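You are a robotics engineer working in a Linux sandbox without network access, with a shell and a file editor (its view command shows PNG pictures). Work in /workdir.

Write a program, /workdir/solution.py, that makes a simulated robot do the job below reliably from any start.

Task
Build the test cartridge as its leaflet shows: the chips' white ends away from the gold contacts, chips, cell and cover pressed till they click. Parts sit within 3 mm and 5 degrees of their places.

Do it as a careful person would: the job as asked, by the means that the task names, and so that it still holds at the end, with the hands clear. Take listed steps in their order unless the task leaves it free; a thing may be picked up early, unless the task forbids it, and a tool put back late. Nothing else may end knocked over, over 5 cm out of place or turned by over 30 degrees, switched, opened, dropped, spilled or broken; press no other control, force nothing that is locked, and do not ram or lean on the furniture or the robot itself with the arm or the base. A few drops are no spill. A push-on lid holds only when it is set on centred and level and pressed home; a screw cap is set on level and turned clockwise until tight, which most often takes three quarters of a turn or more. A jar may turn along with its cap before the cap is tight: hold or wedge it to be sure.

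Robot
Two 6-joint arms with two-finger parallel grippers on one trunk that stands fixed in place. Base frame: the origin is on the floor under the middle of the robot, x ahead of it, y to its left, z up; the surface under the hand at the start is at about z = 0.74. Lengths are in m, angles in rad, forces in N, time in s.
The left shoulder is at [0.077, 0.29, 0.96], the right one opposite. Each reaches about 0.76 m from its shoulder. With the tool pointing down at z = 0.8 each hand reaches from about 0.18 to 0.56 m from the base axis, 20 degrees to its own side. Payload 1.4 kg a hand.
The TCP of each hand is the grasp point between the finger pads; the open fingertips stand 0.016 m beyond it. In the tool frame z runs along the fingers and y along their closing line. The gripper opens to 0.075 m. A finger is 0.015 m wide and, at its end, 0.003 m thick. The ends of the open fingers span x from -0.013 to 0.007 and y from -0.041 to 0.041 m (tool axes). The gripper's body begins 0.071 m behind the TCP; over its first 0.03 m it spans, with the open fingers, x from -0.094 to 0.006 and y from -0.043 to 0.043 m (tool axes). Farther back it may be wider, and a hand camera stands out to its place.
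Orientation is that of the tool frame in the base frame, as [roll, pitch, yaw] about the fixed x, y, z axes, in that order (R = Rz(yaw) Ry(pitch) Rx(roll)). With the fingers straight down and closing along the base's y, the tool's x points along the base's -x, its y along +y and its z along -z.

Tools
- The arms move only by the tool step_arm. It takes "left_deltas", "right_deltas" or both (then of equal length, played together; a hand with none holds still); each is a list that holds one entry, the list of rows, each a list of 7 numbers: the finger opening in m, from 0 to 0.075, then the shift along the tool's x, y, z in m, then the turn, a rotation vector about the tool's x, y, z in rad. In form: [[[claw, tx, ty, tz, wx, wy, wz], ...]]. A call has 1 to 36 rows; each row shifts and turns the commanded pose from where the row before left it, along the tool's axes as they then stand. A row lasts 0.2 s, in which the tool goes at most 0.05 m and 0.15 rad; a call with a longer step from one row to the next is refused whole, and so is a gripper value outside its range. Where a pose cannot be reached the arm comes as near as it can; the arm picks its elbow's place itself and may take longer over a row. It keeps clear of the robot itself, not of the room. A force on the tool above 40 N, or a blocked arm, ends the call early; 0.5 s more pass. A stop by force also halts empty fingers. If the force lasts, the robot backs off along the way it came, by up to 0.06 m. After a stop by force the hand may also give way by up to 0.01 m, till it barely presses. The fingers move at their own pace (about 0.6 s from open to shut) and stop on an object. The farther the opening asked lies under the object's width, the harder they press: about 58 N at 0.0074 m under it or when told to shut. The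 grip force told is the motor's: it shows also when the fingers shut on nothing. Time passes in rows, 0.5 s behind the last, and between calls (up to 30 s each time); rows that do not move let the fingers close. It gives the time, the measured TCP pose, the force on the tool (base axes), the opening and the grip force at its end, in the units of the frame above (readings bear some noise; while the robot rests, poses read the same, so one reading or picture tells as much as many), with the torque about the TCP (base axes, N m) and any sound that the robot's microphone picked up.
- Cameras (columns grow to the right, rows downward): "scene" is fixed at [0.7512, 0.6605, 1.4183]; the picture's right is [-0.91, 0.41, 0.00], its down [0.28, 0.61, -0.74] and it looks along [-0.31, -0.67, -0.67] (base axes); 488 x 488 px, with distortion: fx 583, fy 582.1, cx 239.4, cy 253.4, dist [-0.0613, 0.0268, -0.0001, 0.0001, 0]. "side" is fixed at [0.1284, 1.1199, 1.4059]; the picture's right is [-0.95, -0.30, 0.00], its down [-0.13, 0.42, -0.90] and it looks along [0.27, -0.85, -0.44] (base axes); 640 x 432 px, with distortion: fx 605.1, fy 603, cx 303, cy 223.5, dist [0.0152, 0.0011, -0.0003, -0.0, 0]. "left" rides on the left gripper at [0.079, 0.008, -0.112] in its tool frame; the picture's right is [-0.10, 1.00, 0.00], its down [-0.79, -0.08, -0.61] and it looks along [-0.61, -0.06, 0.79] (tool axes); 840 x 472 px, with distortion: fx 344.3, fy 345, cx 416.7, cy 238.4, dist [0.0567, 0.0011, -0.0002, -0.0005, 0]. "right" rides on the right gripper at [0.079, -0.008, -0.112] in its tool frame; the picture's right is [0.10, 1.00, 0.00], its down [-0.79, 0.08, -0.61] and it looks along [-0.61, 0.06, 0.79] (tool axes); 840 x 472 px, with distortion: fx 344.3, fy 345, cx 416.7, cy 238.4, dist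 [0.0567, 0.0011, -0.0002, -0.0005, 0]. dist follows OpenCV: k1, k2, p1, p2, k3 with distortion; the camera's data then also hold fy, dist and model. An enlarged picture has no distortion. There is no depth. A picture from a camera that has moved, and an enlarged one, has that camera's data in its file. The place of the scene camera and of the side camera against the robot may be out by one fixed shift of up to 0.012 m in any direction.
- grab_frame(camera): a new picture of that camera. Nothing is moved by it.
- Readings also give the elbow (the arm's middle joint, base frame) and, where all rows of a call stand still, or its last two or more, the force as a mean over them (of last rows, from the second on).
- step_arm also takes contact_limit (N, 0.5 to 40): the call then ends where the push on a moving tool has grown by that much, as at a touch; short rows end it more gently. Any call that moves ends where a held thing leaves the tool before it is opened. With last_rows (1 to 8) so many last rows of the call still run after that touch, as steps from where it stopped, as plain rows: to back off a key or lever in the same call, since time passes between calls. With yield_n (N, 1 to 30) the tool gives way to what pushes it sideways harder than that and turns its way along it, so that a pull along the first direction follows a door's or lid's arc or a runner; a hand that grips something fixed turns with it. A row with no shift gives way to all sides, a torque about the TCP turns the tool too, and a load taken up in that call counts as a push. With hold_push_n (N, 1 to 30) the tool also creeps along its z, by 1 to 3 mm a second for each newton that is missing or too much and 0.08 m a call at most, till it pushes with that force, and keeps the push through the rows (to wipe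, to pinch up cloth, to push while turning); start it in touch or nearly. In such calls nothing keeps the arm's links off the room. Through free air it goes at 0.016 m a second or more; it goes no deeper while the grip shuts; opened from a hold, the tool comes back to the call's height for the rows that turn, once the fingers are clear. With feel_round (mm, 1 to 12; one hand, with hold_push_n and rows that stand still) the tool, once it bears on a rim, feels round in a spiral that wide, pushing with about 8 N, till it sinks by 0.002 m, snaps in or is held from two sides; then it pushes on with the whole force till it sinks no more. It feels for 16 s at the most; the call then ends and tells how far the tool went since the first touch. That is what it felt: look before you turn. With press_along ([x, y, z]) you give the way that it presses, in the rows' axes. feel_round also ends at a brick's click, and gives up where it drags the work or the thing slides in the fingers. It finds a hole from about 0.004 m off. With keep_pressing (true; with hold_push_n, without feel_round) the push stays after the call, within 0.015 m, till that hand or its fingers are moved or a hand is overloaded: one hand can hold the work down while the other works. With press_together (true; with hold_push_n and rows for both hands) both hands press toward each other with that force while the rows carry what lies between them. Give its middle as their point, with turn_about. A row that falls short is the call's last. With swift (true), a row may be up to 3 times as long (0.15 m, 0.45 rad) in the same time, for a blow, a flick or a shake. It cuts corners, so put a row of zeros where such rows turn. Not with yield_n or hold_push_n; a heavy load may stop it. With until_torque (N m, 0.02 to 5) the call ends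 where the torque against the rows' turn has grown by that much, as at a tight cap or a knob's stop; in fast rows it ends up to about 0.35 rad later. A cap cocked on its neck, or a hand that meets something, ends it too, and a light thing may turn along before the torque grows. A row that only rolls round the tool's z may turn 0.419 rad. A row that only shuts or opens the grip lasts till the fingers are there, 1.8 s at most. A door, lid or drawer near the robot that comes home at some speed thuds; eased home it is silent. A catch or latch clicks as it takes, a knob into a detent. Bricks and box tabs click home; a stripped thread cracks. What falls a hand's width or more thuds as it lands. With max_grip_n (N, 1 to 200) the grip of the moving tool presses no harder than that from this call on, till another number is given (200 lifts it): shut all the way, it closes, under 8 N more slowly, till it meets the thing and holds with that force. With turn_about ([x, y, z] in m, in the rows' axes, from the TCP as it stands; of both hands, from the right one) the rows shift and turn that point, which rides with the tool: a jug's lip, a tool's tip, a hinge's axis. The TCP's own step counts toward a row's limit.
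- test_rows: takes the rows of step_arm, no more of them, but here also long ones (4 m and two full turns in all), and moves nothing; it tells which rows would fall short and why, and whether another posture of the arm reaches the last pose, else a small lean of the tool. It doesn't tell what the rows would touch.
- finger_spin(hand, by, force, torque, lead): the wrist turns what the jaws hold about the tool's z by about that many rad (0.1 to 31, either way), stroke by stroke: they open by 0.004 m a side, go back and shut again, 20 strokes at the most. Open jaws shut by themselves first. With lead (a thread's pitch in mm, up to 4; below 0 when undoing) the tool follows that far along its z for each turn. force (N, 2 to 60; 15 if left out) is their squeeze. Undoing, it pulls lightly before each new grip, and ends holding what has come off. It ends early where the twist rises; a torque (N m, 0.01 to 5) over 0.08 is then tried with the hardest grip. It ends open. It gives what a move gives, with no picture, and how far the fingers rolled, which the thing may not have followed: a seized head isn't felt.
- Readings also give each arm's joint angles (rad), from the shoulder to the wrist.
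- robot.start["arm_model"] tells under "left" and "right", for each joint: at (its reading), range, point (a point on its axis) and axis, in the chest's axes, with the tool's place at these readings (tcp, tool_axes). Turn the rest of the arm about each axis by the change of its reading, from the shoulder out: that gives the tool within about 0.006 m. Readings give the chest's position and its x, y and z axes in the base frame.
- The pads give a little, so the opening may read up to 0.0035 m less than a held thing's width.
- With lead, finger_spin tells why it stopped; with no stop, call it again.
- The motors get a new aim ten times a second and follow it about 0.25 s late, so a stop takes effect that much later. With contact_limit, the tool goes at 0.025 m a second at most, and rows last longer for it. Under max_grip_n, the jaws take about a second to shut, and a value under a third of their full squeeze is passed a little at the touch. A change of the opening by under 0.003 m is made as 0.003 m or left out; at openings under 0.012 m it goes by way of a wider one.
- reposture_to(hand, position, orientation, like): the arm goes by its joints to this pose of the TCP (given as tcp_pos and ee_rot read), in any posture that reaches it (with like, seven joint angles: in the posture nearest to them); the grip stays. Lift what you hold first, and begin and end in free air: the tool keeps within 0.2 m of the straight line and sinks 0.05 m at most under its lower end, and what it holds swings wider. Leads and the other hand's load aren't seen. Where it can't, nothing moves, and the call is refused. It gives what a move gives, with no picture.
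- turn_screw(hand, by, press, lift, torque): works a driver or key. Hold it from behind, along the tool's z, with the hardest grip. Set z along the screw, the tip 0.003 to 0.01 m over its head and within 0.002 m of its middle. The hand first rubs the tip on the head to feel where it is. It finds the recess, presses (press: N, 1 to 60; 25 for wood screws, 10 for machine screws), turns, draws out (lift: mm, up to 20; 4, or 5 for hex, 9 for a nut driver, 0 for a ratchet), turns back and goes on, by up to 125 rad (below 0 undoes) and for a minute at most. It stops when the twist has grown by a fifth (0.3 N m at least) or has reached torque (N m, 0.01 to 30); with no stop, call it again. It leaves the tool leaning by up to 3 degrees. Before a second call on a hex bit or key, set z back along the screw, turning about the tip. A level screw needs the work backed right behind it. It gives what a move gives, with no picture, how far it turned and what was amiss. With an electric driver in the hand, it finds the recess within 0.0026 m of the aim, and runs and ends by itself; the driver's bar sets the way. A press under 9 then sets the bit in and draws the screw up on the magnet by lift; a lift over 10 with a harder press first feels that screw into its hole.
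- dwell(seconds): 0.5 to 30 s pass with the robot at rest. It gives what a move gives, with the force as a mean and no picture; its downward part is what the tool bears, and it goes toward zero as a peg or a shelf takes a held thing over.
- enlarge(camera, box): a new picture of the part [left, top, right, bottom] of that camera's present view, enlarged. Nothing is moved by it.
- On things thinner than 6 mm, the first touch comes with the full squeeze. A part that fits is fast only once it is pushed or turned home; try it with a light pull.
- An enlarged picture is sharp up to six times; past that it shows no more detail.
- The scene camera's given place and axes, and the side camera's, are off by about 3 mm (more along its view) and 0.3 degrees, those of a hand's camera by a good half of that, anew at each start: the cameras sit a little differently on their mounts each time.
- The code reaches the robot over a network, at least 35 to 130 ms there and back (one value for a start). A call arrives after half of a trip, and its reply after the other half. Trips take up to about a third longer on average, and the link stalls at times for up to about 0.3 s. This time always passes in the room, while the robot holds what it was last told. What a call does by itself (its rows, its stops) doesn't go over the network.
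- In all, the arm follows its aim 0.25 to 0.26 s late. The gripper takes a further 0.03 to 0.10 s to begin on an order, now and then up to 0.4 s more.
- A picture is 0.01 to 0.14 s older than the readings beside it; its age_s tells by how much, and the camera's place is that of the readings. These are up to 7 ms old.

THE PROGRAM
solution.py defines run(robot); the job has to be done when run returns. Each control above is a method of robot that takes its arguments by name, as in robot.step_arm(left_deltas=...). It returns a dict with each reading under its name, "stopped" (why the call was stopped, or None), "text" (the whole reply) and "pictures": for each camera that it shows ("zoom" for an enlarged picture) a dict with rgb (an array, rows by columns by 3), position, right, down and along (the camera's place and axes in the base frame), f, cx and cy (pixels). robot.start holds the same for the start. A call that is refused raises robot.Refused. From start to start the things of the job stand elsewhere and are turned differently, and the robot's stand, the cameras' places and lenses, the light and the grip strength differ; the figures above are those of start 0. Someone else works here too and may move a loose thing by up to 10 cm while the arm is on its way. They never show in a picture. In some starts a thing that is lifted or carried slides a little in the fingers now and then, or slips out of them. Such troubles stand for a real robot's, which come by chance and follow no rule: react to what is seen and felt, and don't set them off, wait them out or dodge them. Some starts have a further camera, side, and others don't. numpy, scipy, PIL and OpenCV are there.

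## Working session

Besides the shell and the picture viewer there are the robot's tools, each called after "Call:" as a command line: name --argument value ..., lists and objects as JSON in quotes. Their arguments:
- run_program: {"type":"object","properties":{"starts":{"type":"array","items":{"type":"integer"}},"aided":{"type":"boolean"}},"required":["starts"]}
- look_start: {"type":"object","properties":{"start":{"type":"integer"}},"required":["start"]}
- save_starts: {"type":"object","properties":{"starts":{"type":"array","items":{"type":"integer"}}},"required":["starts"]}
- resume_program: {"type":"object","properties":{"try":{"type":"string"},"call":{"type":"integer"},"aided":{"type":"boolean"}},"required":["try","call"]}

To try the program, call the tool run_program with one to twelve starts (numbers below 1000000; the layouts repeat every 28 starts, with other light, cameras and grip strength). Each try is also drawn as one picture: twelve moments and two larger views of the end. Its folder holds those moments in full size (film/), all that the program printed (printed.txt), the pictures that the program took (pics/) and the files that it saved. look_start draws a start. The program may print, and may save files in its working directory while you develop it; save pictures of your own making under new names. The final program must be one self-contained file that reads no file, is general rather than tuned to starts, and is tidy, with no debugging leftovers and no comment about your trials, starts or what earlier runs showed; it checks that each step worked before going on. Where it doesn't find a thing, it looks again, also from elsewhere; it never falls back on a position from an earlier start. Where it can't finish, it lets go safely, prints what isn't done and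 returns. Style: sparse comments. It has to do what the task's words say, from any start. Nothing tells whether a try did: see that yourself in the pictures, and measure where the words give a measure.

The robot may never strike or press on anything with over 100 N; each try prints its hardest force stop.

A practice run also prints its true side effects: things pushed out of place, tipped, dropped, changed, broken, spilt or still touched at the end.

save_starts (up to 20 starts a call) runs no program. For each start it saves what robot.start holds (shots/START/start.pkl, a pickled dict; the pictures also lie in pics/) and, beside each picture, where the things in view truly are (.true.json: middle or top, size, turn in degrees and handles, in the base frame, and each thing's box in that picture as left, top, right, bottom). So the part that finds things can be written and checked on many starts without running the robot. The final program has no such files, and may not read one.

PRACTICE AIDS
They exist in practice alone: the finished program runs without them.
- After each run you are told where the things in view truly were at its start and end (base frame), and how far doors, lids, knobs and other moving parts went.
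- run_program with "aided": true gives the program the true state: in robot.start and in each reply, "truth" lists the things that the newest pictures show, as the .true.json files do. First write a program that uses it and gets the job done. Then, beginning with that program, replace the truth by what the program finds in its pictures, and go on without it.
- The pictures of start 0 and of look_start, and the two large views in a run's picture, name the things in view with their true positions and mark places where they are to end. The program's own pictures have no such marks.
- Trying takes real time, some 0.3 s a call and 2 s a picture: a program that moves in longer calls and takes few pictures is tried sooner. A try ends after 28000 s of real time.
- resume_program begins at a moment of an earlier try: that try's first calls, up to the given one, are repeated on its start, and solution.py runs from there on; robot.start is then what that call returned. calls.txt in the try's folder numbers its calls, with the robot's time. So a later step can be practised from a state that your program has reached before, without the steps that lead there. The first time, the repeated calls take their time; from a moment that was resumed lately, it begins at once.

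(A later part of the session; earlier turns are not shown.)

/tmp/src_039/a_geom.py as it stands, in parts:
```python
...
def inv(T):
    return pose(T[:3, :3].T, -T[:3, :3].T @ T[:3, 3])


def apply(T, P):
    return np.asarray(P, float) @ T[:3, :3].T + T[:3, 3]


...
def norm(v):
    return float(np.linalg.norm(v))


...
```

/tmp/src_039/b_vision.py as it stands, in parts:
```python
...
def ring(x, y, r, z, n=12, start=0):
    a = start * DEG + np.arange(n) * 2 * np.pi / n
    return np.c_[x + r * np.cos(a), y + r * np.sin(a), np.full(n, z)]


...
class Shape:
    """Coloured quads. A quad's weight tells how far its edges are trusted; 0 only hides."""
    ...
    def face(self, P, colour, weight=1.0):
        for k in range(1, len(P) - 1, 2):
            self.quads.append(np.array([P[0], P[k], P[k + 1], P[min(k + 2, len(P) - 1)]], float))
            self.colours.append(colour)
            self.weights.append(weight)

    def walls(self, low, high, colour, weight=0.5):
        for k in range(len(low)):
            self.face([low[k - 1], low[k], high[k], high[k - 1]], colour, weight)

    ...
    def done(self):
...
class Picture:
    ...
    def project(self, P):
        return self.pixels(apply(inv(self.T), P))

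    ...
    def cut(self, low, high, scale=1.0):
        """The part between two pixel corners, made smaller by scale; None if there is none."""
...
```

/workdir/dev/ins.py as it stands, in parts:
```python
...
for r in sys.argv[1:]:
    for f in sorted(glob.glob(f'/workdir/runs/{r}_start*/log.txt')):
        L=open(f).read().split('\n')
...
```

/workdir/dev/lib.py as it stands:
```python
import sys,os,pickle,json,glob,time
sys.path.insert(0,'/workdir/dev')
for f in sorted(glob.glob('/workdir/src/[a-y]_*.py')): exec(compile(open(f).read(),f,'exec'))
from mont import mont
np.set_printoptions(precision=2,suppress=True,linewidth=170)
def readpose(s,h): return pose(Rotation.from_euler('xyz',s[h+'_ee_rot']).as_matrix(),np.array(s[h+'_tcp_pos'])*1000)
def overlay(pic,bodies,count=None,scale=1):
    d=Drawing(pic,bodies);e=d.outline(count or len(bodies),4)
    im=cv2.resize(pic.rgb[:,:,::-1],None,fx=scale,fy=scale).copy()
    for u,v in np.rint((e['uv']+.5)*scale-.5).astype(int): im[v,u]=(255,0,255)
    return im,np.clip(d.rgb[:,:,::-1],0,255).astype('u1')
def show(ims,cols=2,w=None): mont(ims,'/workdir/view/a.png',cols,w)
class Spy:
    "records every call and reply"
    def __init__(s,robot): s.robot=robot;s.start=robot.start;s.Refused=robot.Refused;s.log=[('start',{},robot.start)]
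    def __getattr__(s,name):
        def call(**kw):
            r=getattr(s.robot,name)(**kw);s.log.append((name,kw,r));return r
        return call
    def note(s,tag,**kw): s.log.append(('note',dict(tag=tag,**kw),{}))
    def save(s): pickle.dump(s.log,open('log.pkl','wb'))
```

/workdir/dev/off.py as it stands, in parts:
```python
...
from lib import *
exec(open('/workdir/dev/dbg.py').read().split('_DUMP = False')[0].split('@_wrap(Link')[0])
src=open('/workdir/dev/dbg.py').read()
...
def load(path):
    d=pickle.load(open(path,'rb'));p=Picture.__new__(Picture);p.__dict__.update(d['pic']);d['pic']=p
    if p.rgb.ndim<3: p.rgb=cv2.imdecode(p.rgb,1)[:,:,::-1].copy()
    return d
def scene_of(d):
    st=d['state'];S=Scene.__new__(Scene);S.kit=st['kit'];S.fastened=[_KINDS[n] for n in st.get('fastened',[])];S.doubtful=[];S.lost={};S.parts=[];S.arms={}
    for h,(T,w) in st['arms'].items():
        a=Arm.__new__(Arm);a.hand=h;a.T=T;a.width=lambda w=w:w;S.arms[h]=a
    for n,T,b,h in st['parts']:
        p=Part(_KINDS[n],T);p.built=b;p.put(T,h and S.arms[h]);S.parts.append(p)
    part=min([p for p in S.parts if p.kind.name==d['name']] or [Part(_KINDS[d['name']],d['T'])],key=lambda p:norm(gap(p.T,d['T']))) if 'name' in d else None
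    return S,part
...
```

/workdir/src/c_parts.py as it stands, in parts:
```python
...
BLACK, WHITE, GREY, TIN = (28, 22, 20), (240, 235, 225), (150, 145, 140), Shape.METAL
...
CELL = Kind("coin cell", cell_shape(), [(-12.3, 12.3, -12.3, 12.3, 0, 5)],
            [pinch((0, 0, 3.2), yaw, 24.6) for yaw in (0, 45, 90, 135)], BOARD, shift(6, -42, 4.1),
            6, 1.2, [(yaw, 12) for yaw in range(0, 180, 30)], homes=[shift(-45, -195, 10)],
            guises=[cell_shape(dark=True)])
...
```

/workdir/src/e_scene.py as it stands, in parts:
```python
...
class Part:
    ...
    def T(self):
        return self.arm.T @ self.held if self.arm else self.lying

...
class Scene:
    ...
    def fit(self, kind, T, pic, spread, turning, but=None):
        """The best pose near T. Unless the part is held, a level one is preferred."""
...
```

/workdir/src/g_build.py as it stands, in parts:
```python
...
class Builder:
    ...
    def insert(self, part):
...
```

View /workdir/view/a.png

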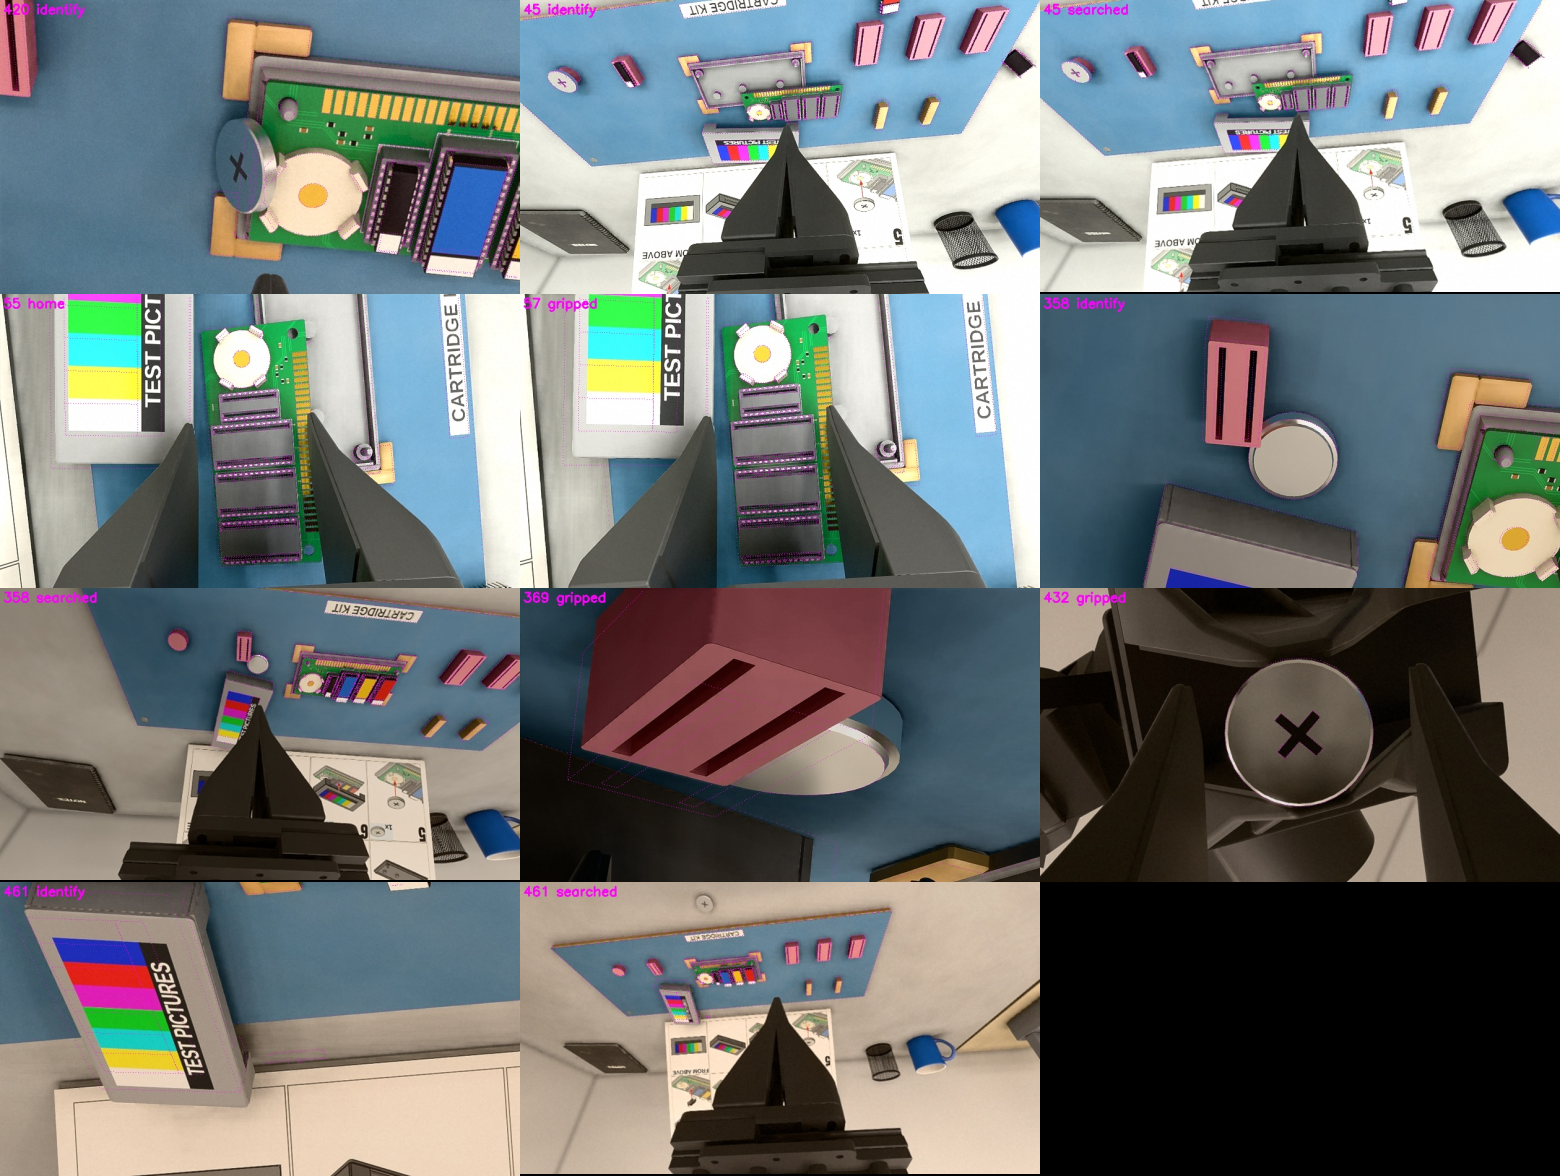

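```bash
cd /workdir && grep "FOUND cover" runs/055_start115/log.txt; cat > /tmp/t6.py <<'E'
import sys; sys.path.insert(0,'/workdir/dev')
from off import *
ims=[]
for f in ('055_start109/d361_find','055_start109/d367_find','055_start109/d420_find','055_start109/d428_find','055_start109/d430_find','054_start106/d434_find'):
    g=sorted(glob.glob('/workdir/runs/'+f[:-6]+'*_find.pkl')); g=[x for x in g if x>='/workdir/runs/'+f][:1] or g[-1:]
    d=load(g[0]); pic=d['pic']; uv=pic.project(apply(d['result'][0],CELL.middle)); r=20*pic.fx/norm(d['result'][0][:3,3]-pic.T[:3,3])
    c=pic.cut(uv-r,uv+r,260/r); sys.stdout.write(f"{g[0][14:]} {d['result'][1]:.2f} {apply(inv(pic.T),d['result'][0][:3,3])}\n")
    ims.append(overlay(c,[(CELL.shape,d['result'][0])])[0])
show(ims,3,520)
E
rm -f view/a.png; cd /tmp; python t6.py; sed -n 1,336p /workdir/src/b_vision.py
```

```text
[ 14] FOUND cover [594.5  63.2 751.2] yaw -6 tilt 0
055_start109/d361_find.pkl 0.86 [  1.75 -46.37 155.1 ]
055_start109/d367_find.pkl 0.83 [  1.35 -33.47 148.56]
055_start109/d420_find.pkl 0.76 [ -0.03 -14.34 154.32]
055_start109/d428_find.pkl 0.98 [ -0.61 -21.82 169.93]
055_start109/d430_find.pkl 0.94 [ -0.8  -12.61 158.74]
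054_start106/d434_find.pkl 0.95 [ -2.77 -39.74 187.27]
# ---------------------------------------------------------------- polygon models

def ring(x, y, r, z, n=12, start=0):
    a = start * DEG + np.arange(n) * 2 * np.pi / n
    return np.c_[x + r * np.cos(a), y + r * np.sin(a), np.full(n, z)]


def rect(x0, x1, y0, y1, z):
    (x0, x1), (y0, y1) = sorted((x0, x1)), sorted((y0, y1))
    return np.array([[x0, y0, z], [x1, y0, z], [x1, y1, z], [x0, y1, z]], float)


class Shape:
    """Coloured quads. A quad's weight tells how far its edges are trusted; 0 only hides."""

    METAL = (150, 145, 135)  # mirrors its surroundings, so it may look lighter or darker than them

    def __init__(self):
        self.quads, self.colours, self.weights, self.below = [], [], [], 0

    def face(self, P, colour, weight=1.0):
        for k in range(1, len(P) - 1, 2):
            self.quads.append(np.array([P[0], P[k], P[k + 1], P[min(k + 2, len(P) - 1)]], float))
            self.colours.append(colour)
            self.weights.append(weight)

    def walls(self, low, high, colour, weight=0.5):
        for k in range(len(low)):
            self.face([low[k - 1], low[k], high[k], high[k - 1]], colour, weight)

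    def loft(self, low, high, colour, weight=0.5):
        self.walls(low, high, colour, weight)
        self.face(high, colour, weight)
        self.face(low[::-1], colour, weight)

    def box(self, x0, x1, y0, y1, z0, z1, colour, weight=0.5):
        self.loft(rect(x0, x1, y0, y1, z0), rect(x0, x1, y0, y1, z1), colour, weight)

    def patch(self, x0, x1, y0, y1, z, colour, weight=1.0):
        self.face(rect(x0, x1, y0, y1, z), colour, weight)

    def ground(self):
        """The quads so far are drawn behind what sinks a little into them."""
        self.below = len(self.quads)

    def done(self):
        self.quads = np.array(self.quads)
        self.setback = np.where(np.arange(len(self.quads)) < self.below, 1.05, 1)
        self.colours = np.array(self.colours, np.float32)
        self.weights = np.array(self.weights, float)
        self.shiny = (self.colours == self.METAL).all(1)
        return self


# ---------------------------------------------------------------- pictures and model fitting

class Picture:
    """A picture without distortion, and its camera's pose T."""

    def __init__(self, rgb, fx, fy, cx, cy, T):
        self.rgb, self.fx, self.fy, self.cx, self.cy, self.T = rgb, fx, fy, cx, cy, T
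        self.h, self.w = rgb.shape[:2]
        self.camera, self.anchored = None, False

    @classmethod
    def of(cls, p):
        fx, fy, rgb = p["f"], p.get("fy", p["f"]), np.ascontiguousarray(p["rgb"])
        if p.get("dist") is not None:
            K = np.array([[fx, 0, p["cx"]], [0, fy, p["cy"]], [0, 0, 1]])
            crop = 1 + max(0, p["dist"][0]) * 0.8 * (p["cx"] ** 2 + p["cy"] ** 2) / fx ** 2
            fx, fy = fx * crop, fy * crop
            maps = cv2.initUndistortRectifyMap(K, np.array(p["dist"], float), None,
                                               K * [crop, crop, 1], rgb.shape[1::-1], cv2.CV_32F)
            rgb = cv2.remap(rgb, *maps, cv2.INTER_CUBIC, borderMode=cv2.BORDER_REPLICATE)
        U, _, V = np.linalg.svd(np.array([p["right"], p["down"], p["along"]], float).T)
        return cls(rgb, fx, fy, p["cx"], p["cy"], pose(U @ V, np.array(p["position"]) * 1000))

    def pixels(self, C):
        z = np.maximum(C[..., 2], 1e-3)
        return np.stack([self.cx + self.fx * C[..., 0] / z, self.cy + self.fy * C[..., 1] / z], -1)

    def project(self, P):
        return self.pixels(apply(inv(self.T), P))

    def shows(self, P, border=0):
        uv = self.project(P)
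        return ((uv >= border) & (uv <= [self.w - 1 - border, self.h - 1 - border])).all(-1)

    def rays(self, uv):
        uv = np.asarray(uv, float)
        d = np.stack([(uv[..., 0] - self.cx) / self.fx, (uv[..., 1] - self.cy) / self.fy,
                      np.ones(uv.shape[:-1])], -1)
        return d @ self.T[:3, :3].T

    def on_level(self, uv, z):
        d = self.rays(uv)
        return self.T[:3, 3] + d * ((z - self.T[2, 3]) / np.minimum(d[..., 2], -1e-3))[..., None]

    def cut(self, low, high, scale=1.0):
        """The part between two pixel corners, made smaller by scale; None if there is none."""
        u0, v0 = np.clip(low, 0, [self.w, self.h]).astype(int)
        u1, v1 = np.clip(high, 0, [self.w, self.h]).astype(int)
        w, h = int((u1 - u0) * scale), int((v1 - v0) * scale)
        if min(w, h) < 12:
            return None
        su, sv = w / (u1 - u0), h / (v1 - v0)
        rgb = cv2.resize(self.rgb[v0:v1, u0:u1], (w, h), interpolation=cv2.INTER_AREA)
        return Picture(rgb, self.fx * su, self.fy * sv, (self.cx - u0 + 0.5) * su - 0.5,
                       (self.cy - v0 + 0.5) * sv - 0.5, self.T)


def spread(counts):
    """For counts [2, 3]: owners [0, 0, 1, 1, 1] and ranks [0, 1, 0, 1, 2]."""
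    owner = np.repeat(np.arange(len(counts)), counts)
    return owner, np.arange(len(owner)) - (np.cumsum(counts) - counts)[owner]


class Drawing:
    """What a picture's camera should see of bodies, each a (shape, pose)."""

    BACKDROP = (175, 170, 160)

    def __init__(self, pic, bodies):
        self.pic = pic
        view = inv(pic.T)
        Q = np.concatenate([apply(view @ T, s.quads) for s, T in bodies])
        body, _ = spread(np.array([len(s.quads) for s, _ in bodies]))
        n = np.cross(Q[:, 2] - Q[:, 0], Q[:, 3] - Q[:, 1])
        n /= np.linalg.norm(n, axis=1, keepdims=True) + 1e-12
        far = (n * Q[:, 0]).sum(1)
        uv = pic.pixels(Q)
        behind = (Q[..., 2] < 5).any(1)
        inside = ((uv.max(1) > 0) & (uv.min(1) < [pic.w, pic.h])).all(1)
        keep = (far < -1e-6) & (Q[..., 2] > 5).any(1) & (inside | behind)
        self.Q, self.body = Q[keep], body[keep]
        self.weight = np.concatenate([s.weights for s, _ in bodies])[keep]
        self.shiny = np.append(np.concatenate([s.shiny for s, _ in bodies])[keep], False)
        light = np.where(self.shiny[:-1], 0.8, 0.66 + 0.34 * np.clip(n[keep] @ pic.T[2, :3], -0.3, 1))
        colours = np.concatenate([s.colours for s, _ in bodies])[keep] * light[:, None]
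        self.colours = np.vstack([colours, self.BACKDROP]).astype(np.float32)
        top = np.where(behind, 0, np.ceil(uv[..., 1].min(1)))[keep]
        bottom = np.where(behind, pic.h, np.floor(uv[..., 1].max(1)))[keep]
        far *= np.concatenate([s.setback for s, _ in bodies])
        self.ids, self.nearness = self.fill(n[keep] / far[keep, None], top, bottom)
        self.rgb = self.colours[self.ids]

    def fill(self, planes, top, bottom):
        pic = self.pic
        top = np.clip(top, 0, pic.h).astype(int)
        bottom = np.clip(bottom, -1, pic.h - 1).astype(int)
        quad, v = spread(np.maximum(bottom - top + 1, 0))
        v = v + top[quad]
        y = (v - pic.cy) / pic.fy
        sides = np.cross(self.Q, np.roll(self.Q, -1, 1))[quad]
        a, b = sides[..., 0], sides[..., 1] * y[:, None] + sides[..., 2]
        x = -b / np.where(np.abs(a) < 1e-12, 1e-12, a) * pic.fx + pic.cx
        real = np.abs(sides).sum(-1) > 1e-9
        left = np.ceil(np.where(real & (a <= -1e-12), x, 0).max(1).clip(0, pic.w)).astype(int)
        right = np.where(real & (a > -1e-12), x, pic.w).min(1).clip(-1, pic.w - 1)
        row, u = spread(np.maximum(np.floor(right).astype(int) - left + 1, 0))
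        plane = planes[quad]
        start = plane[:, 0] * (left - pic.cx) / pic.fx + plane[:, 1] * y + plane[:, 2]
        near = start[row] + (plane[:, 0] / pic.fx)[row] * u
        at = (v * pic.w + left)[row] + u
        nearest = np.zeros(pic.h * pic.w)
        np.maximum.at(nearest, at, near)
        won = near >= nearest[at]
        ids = np.full(pic.h * pic.w, -1)
        ids[at[won]] = quad[row[won]]
        return ids.reshape(pic.h, pic.w), nearest.reshape(pic.h, pic.w)

    def shows(self, count):
        """Where the first count bodies are seen."""
        return np.append(self.body < count, False)[self.ids]

    def hands(self, border):
        """One over the depth of the hands at and round each pixel; 0 away from them."""
        near = np.where(np.append(self.weight == 0, False)[self.ids], self.nearness, 0)
        return cv2.dilate(near.astype("f4"), np.ones((2 * border + 1,) * 2))

    def outline(self, count, step):
        """Points along the visible edges of the first count bodies."""
        pic = self.pic
        quads = np.flatnonzero((self.body < count) & (self.weight > 0.01))
        quad, corner = np.repeat(quads, 4), np.tile(np.arange(4), len(quads))
        A, B = self.Q[quad, corner], self.Q[quad, (corner + 1) % 4]
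        t0, t1 = np.zeros(len(A)), np.ones(len(A))
        for wall in ([pic.fx, 0, pic.cx - 4], [-pic.fx, 0, pic.w - 5 - pic.cx],
                     [0, pic.fy, pic.cy - 4], [0, -pic.fy, pic.h - 5 - pic.cy]):
            a, b = A @ wall, B @ wall
            t = a / np.where(np.abs(a - b) < 1e-9, 1e-9, a - b)
            t0 = np.where(a < 0, np.where(b < 0, 2, np.maximum(t0, t)), t0)
            t1 = np.where(b < 0, np.minimum(t1, t), t1)
        A, B = A + (B - A) * t0[:, None], A + (B - A) * t1[:, None]
        along = pic.pixels(B) - pic.pixels(A)
        length = np.where(t1 > t0, np.linalg.norm(along, axis=1), 0)
        counts = np.where(length > 1.5, np.ceil(np.minimum(length / step, 60)), 0).astype(int)
        edge, k = spread(counts)
        s = (k + 0.5) / counts[edge]
        s = s * A[edge, 2] / (s * A[edge, 2] + (1 - s) * B[edge, 2])
        C = A[edge] + (B - A)[edge] * s[:, None]
        normal = along[edge][:, ::-1] * [-1, 1] / length[edge, None]
        uv = pic.pixels(C)
        inner, outer = (self.ids[tuple(np.rint(uv + d * normal).astype(int).T[::-1])]
                        for d in (-0.9, 0.9))
        contrast = np.abs(self.colours[inner] - self.colours[outer]).max(1)
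        ok = (inner == quad[edge]) & (contrast > 12)
        either_way = (self.shiny[inner] | self.shiny[outer]) & (self.colours[outer].max(1) > 40) \
            & (self.colours[inner].max(1) > 40)
        weight = self.weight[quad[edge]] * np.minimum(1, 0.3 + length[edge] / step) / (1 + either_way)
        return dict(C=C[ok], uv=uv[ok], normal=normal[ok], either_way=either_way[ok], weight=weight[ok])


def profiles(image, uv, normal, reach):
    """The change of colour across edges, from -reach to reach pixels off them."""
    at = (uv[:, None] + normal[:, None] * np.arange(-reach - 1, reach + 2)[:, None]).astype("f4")
    line = cv2.remap(image, at[..., 0], at[..., 1], cv2.INTER_LINEAR,
                     borderMode=cv2.BORDER_REPLICATE)
    return line[:, 2:] - line[:, :-2]


def match_edges(pic, moving, others, reach, step=9):
    """For points on the moving bodies' edges: how like the picture is at each offset."""
    drawing = Drawing(pic, moving + others)
    e = drawing.outline(len(moving), step)
    ok = drawing.hands(4)[tuple(np.rint(e["uv"]).astype(int).T[::-1])] * e["C"][:, 2] < 1
    e = {k: v[ok] for k, v in e.items()}
    if ok.sum() < 4:
        return None
    window = np.exp(-0.5 * (np.arange(-4, 5) / 2.2) ** 2).astype("f4")
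    model = profiles(cv2.GaussianBlur(drawing.rgb, (0, 0), 1.1), e["uv"], e["normal"], 4)
    seen = profiles(cv2.GaussianBlur(pic.rgb.astype("f4"), (0, 0), 0.8), e["uv"], e["normal"],
                    reach + 4)
    slide = np.lib.stride_tricks.sliding_window_view
    strength = np.einsum("nkc,k->n", model ** 2, window)[:, None] + 1e-3
    common = np.einsum("ndck,nkc->nd", slide(seen, 9, 1), model * window[:, None])
    energy = slide((seen ** 2).sum(2), 9, 1) @ window
    common[e["either_way"]] = np.abs(common[e["either_way"]])
    e["like"] = common / np.sqrt(strength * (energy + 0.03 * strength + 150))
    e["P"] = apply(pic.T, e["C"])
    (x, y, z), (nu, nv) = e["C"].T, e["normal"].T * [[pic.fx], [pic.fy]]
    e["pull"] = np.c_[nu / z, nv / z, -(nu * x + nv * y) / z ** 2] @ pic.T[:3, :3].T
    return e


def best_offsets(like, guess, width):
    """The best match near each guessed offset, between pixels, and how good it is."""
    reach = like.shape[1] // 2
    near = np.exp(-0.5 * ((np.arange(-reach, reach + 1) - guess[:, None]) / width) ** 2)
    peak = np.zeros(like.shape, bool)
    peak[:, 1:-1] = (like[:, 1:-1] >= like[:, :-2]) & (like[:, 1:-1] > like[:, 2:])
    merit = np.where(peak, np.maximum(like, 0) ** 2 * near, 0)
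    rows, k = np.arange(len(like)), merit.argmax(1).clip(1, 2 * reach - 1)
    a, b, c = like[rows, k - 1], like[rows, k], like[rows, k + 1]
    offset = k - reach + (0.5 * (a - c) / np.minimum(a - 2 * b + c, -1e-6)).clip(-0.6, 0.6)
    return offset, np.where(merit[rows, k] > 1e-4, b, 0)


class Fit:
    """A pose T found in pictures. score: the share of its edges that are there."""

    def __init__(self, T, score=0.0, points=0, cov=None):
        self.T, self.score, self.points = T, score, points
        self.cov = np.eye(6) * 1e4 if cov is None else cov

    def sure(self, score=0.5, points=25):
        return self.score >= score and self.points >= points


def variance(xy, z, lean, yaw):
    return np.diag(np.array([xy, xy, z, lean, lean, yaw], float) ** 2)


def fit_pose(pics, parts, T, cov, others, radii, prior=None):
    """Moves rigidly joined parts, each (shape, pose in T), till their edges lie on the pictures'.

    cov is the spread of the pose about prior (T if left out), radii the search width per round.
    """
    prior = T if prior is None else prior
    stiffness, rng = np.linalg.inv(cov), np.random.default_rng(0)
    reach, fit = 12, Fit(T)
    for radius in radii:
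        moving = [(s, T @ at) for s, at in parts]
        corners = np.concatenate([apply(at, s.quads.reshape(-1, 3)) for s, at in moving])
        found = []
        for pic in pics:
            C = apply(inv(pic.T), corners)
            size = pic.fx / max(60, norm(T[:3, 3] - pic.T[:3, 3]))
            scale = min(1, (reach - 1) / (radius * size))
            uv, border = pic.pixels(C), (reach + 6) / scale
            if C[:, 2].min() < 5:
                uv = np.array([[0, 0], [pic.w, pic.h]])
            part = pic.cut(uv.min(0) - border, uv.max(0) + border, scale)
            e = part and match_edges(part, moving, others, reach)
            if e:
                found.append(e)
        if not found:
            fit = Fit(T)
            continue
        P, pull, like, weight = (np.concatenate([e[k] for e in found])
                                 for k in ("P", "pull", "like", "weight"))
        J = np.c_[pull, np.cross(P - T[:3, 3], pull) * DEG]
        to_prior = gap(T, prior)
        d = coarse_step(J, like, weight, stiffness, to_prior, radius, rng)
        for width in (2.0, 1.5, 1.0, 1.0):
            offset, good = best_offsets(like, J @ d, width * 1.5)
            w = weight * (good.clip(0.4, 1) - 0.4) / 0.6 / (1 + ((offset - J @ d) / width) ** 2) ** 2
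            trust = 3 * min(1, 150 / max(w.sum(), 1))
            H = trust * (J.T * w) @ J + stiffness
            d = np.linalg.solve(H, trust * (J.T * w) @ offset + stiffness @ to_prior)
        T = nudged(T, d)
        hit = (good.clip(0.4, 0.8) - 0.4) / 0.4 * np.exp(-0.5 * ((offset - J @ d) / 1.5) ** 2)
        fit = Fit(T, (hit * weight).sum() / weight.sum(), int((hit > 0.5).sum()), np.linalg.inv(H))
    return fit


def coarse_step(J, like, weight, stiffness, to_prior, radius, rng):
    """Searches at random for the nudge that puts most edges on a match."""
    pick = rng.permutation(len(J))[:400]
    J, like, weight = J[pick], np.maximum(like[pick], 0) ** 2, weight[pick] / weight[pick].sum()
    reach, rows = like.shape[1] // 2, np.arange(len(J))
    widest = min(reach, 1.5 * radius * np.median(np.linalg.norm(J[:, :3], axis=1)))
    cov = np.linalg.inv(stiffness + (J.T * weight) @ J / (0.35 * widest) ** 2)
    root = np.linalg.cholesky(cov)
    seeds = np.zeros((1, 6))
    for size, blur in ((1, 1.6), (0.45, 1.1), (0.2, 0.7), (0.1, 0.5)):
        table = np.pad(cv2.GaussianBlur(like, (9, 1), blur), ((0, 0), (1, 1)))
        tries = seeds[rng.integers(len(seeds), size=500)] + size * rng.normal(size=(500, 6)) @ root.T
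        tries = np.vstack([seeds, tries])
        k = np.rint(tries @ J.T).clip(-reach - 1, reach + 1).astype(int) + reach + 1
        off = tries - to_prior
        merit = table[rows, k] @ weight - 0.002 * ((off @ stiffness) * off).sum(1)
        seeds = tries[np.argsort(-merit)[:12]]
    return seeds[0]
```

View /workdir/view/a.png

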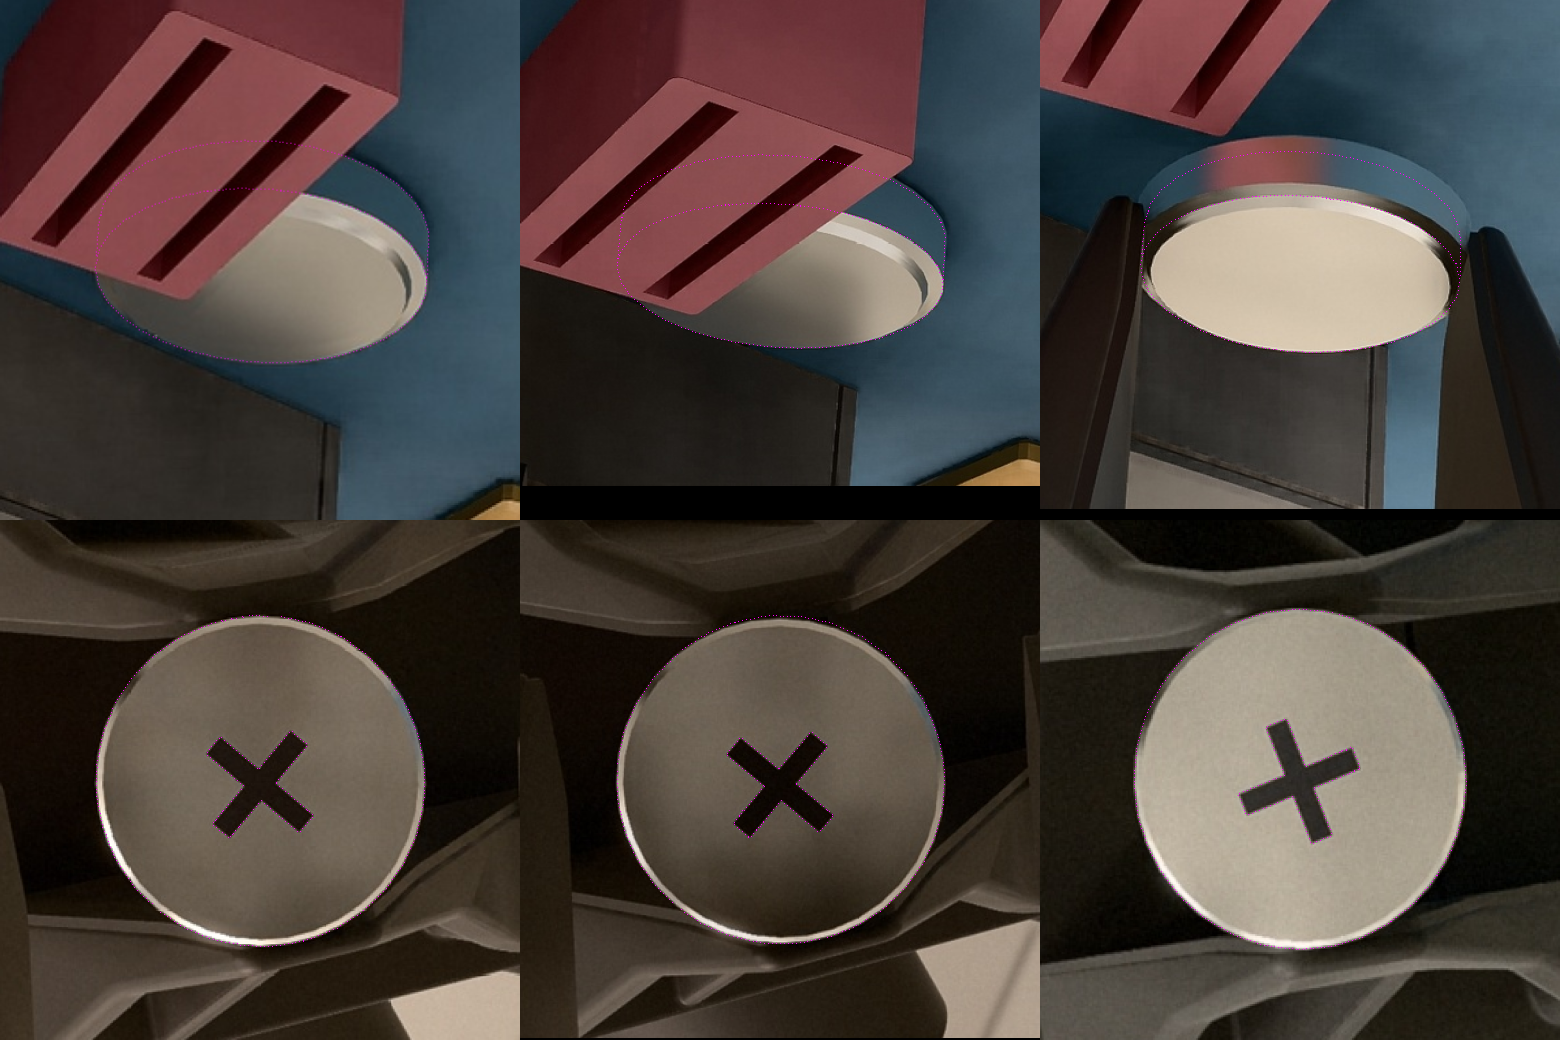

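```bash
cd /workdir && cat > /tmp/t7.py <<'E'
import sys; sys.path.insert(0,'/workdir/dev')
from off import *
out=sys.stdout.write
def shape(ri,zb,col,w):
    s, bright = Shape(), (205, 200, 190)
    foot, low, high = (ring(0, 0, r, z, 32) for r, z in ((ri,0),(12.25, zb), (12.25, 4.5)))
    s.walls(low, high, TIN); s.walls(foot,low,col,w); s.face(foot[::-1], bright); s.face(high, bright)
    return s.done()
D=[]
for r,lo,hi in (('055_start109',361,420),('054_start106',386,430)):
    for f in sorted(glob.glob(f'/workdir/runs/{r}/d*_find.pkl')):
        c=int(f[-12:-9])
        if lo<=c<=hi:
            d=load(f)
            if d['name']=='coin cell' and d['T'][2,2]<-.9: D.append((c,d))
out(f'{[c for c,_ in D]}\n')
for ri,zb,col,w in ((12.25,.83,TIN,.5),(11.0,.83,TIN,.5),(11.25,.83,TIN,.5),(11.5,.83,TIN,.5),(11.25,.83,(110,105,95),.5),(11.25,1.1,TIN,.5),(11.,1.1,TIN,.5)):
    CELL.shape=shape(ri,zb,col,w); CELL.guises=[]; H=[];Sc=[]
    for c,d in D:
        S,part=scene_of(d); f=S.fit(CELL,d['T'],d['pic'],5,8,part); f=S.fit(CELL,f.T,d['pic'],2,4,part)
        H.append(f.T[2,3]-756 if not part.arm else np.nan); Sc.append(f.score)
    out(f'{ri} {zb} {col} {np.mean(Sc):.2f} {np.array(H).round(1)}\n')
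E
cd /tmp; python t7.py
```

```text
[361, 363, 365, 367, 369, 375, 378, 382, 386, 388, 390, 392, 394, 396, 398, 400, 407, 411, 413, 415, 417, 420, 389, 391, 393, 395, 397, 399, 401, 405, 407, 413, 417, 419, 421, 423, 425, 428]
12.25 0.83 (150, 145, 135) 0.75 [-1.  -4.3 -4.3 -2.9 -6.3 -0.5 -0.2 -0.  -5.1 -4.5 -4.8 -4.9 -6.4 -4.4 -5.1 -2.7 -0.4 -0.1 -0.3 -1.5 -1.5  nan  0.5 -6.1 -6.1 -6.5 -7.6 -8.8 -9.5 -5.4 -7.4 -0.1 -5.8
 -0.3 -4.3 -4.1 -3.8  nan]
11.0 0.83 (150, 145, 135) 0.71 [ 6.9  2.7  2.2  2.7 -4.2 -2.  -1.1  9.7  3.7  2.9 -3.1 -4.1 -4.6 -4.2 -3.2 -1.3 -0.5  6.2  5.8  4.2  4.3  nan  5.8  0.   2.9  2.6  0.9 -0.2 -9.7  3.   0.9  8.2  6.7
  1.   5.4  0.7  4.9  nan]
11.25 0.83 (150, 145, 135) 0.71 [ 5.4  1.3  1.1  1.9 -3.2 -4.7 -3.3  7.6  1.9  1.2 -3.6 -4.3 -6.5 -3.6 -3.7 -2.9 -2.1  2.8  7.1  2.6  3.   nan  3.3  1.1  1.   0.4 -1.  -2.  -9.2  1.4 -0.7  6.5  4.3
  2.8  3.4  3.5  3.2  nan]
11.5 0.83 (150, 145, 135) 0.75 [ 3.9  0.  -0.3  0.5 -5.4 -7.4 -5.5  5.7  0.1 -0.1 -3.6 -4.8 -4.7 -1.3 -4.1 -1.5 -3.7  6.1  5.3  1.2  1.5  nan  0.9 -1.2 -1.  -1.2 -2.5 -3.7 -5.2 -0.3 -2.4  4.8  1.7
 -3.7  1.5  1.7  1.4  nan]
11.25 0.83 (110, 105, 95) 0.65 [ 5.6  1.7  1.5  2.1 -5.1 -4.7  2.7  7.8  2.   1.4 -4.2 -4.8 -6.4 -1.3 -2.3 -2.9  5.4  4.1  4.8  4.4  3.1  nan  3.4  1.5  1.4  1.2 -0.5 -1.7 -9.2  1.2 -0.1  6.7  4.3
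  3.7  3.5  3.5  3.2  nan]
11.25 1.1 (150, 145, 135) 0.72 [ 5.4  1.4  0.8  1.5 -4.7 -4.6 -3.3  7.8  1.9  1.4 -3.4 -5.1 -4.9 -4.  -3.6 -3.5 -2.1  1.3  7.2  2.6  2.7  nan  3.4 -2.2  1.1  0.6 -0.8 -1.9 -9.2  1.4 -0.8  6.5  4.3
 -1.4  2.1  3.5  3.2  nan]
11.0 1.1 (150, 145, 135) 0.72 [ 7.   3.   2.3  3.1 -4.4 -1.9 -1.1 -1.1  3.7  2.9 -3.  -4.  -4.  -3.7 -2.9 -1.3 -0.5  6.6  6.6  4.1  4.2  nan  5.9 -0.2  2.6 -0.6  1.  -0.2 -9.7  3.2  1.   8.2  6.6
  0.3  5.4  5.4  4.9  nan]
```

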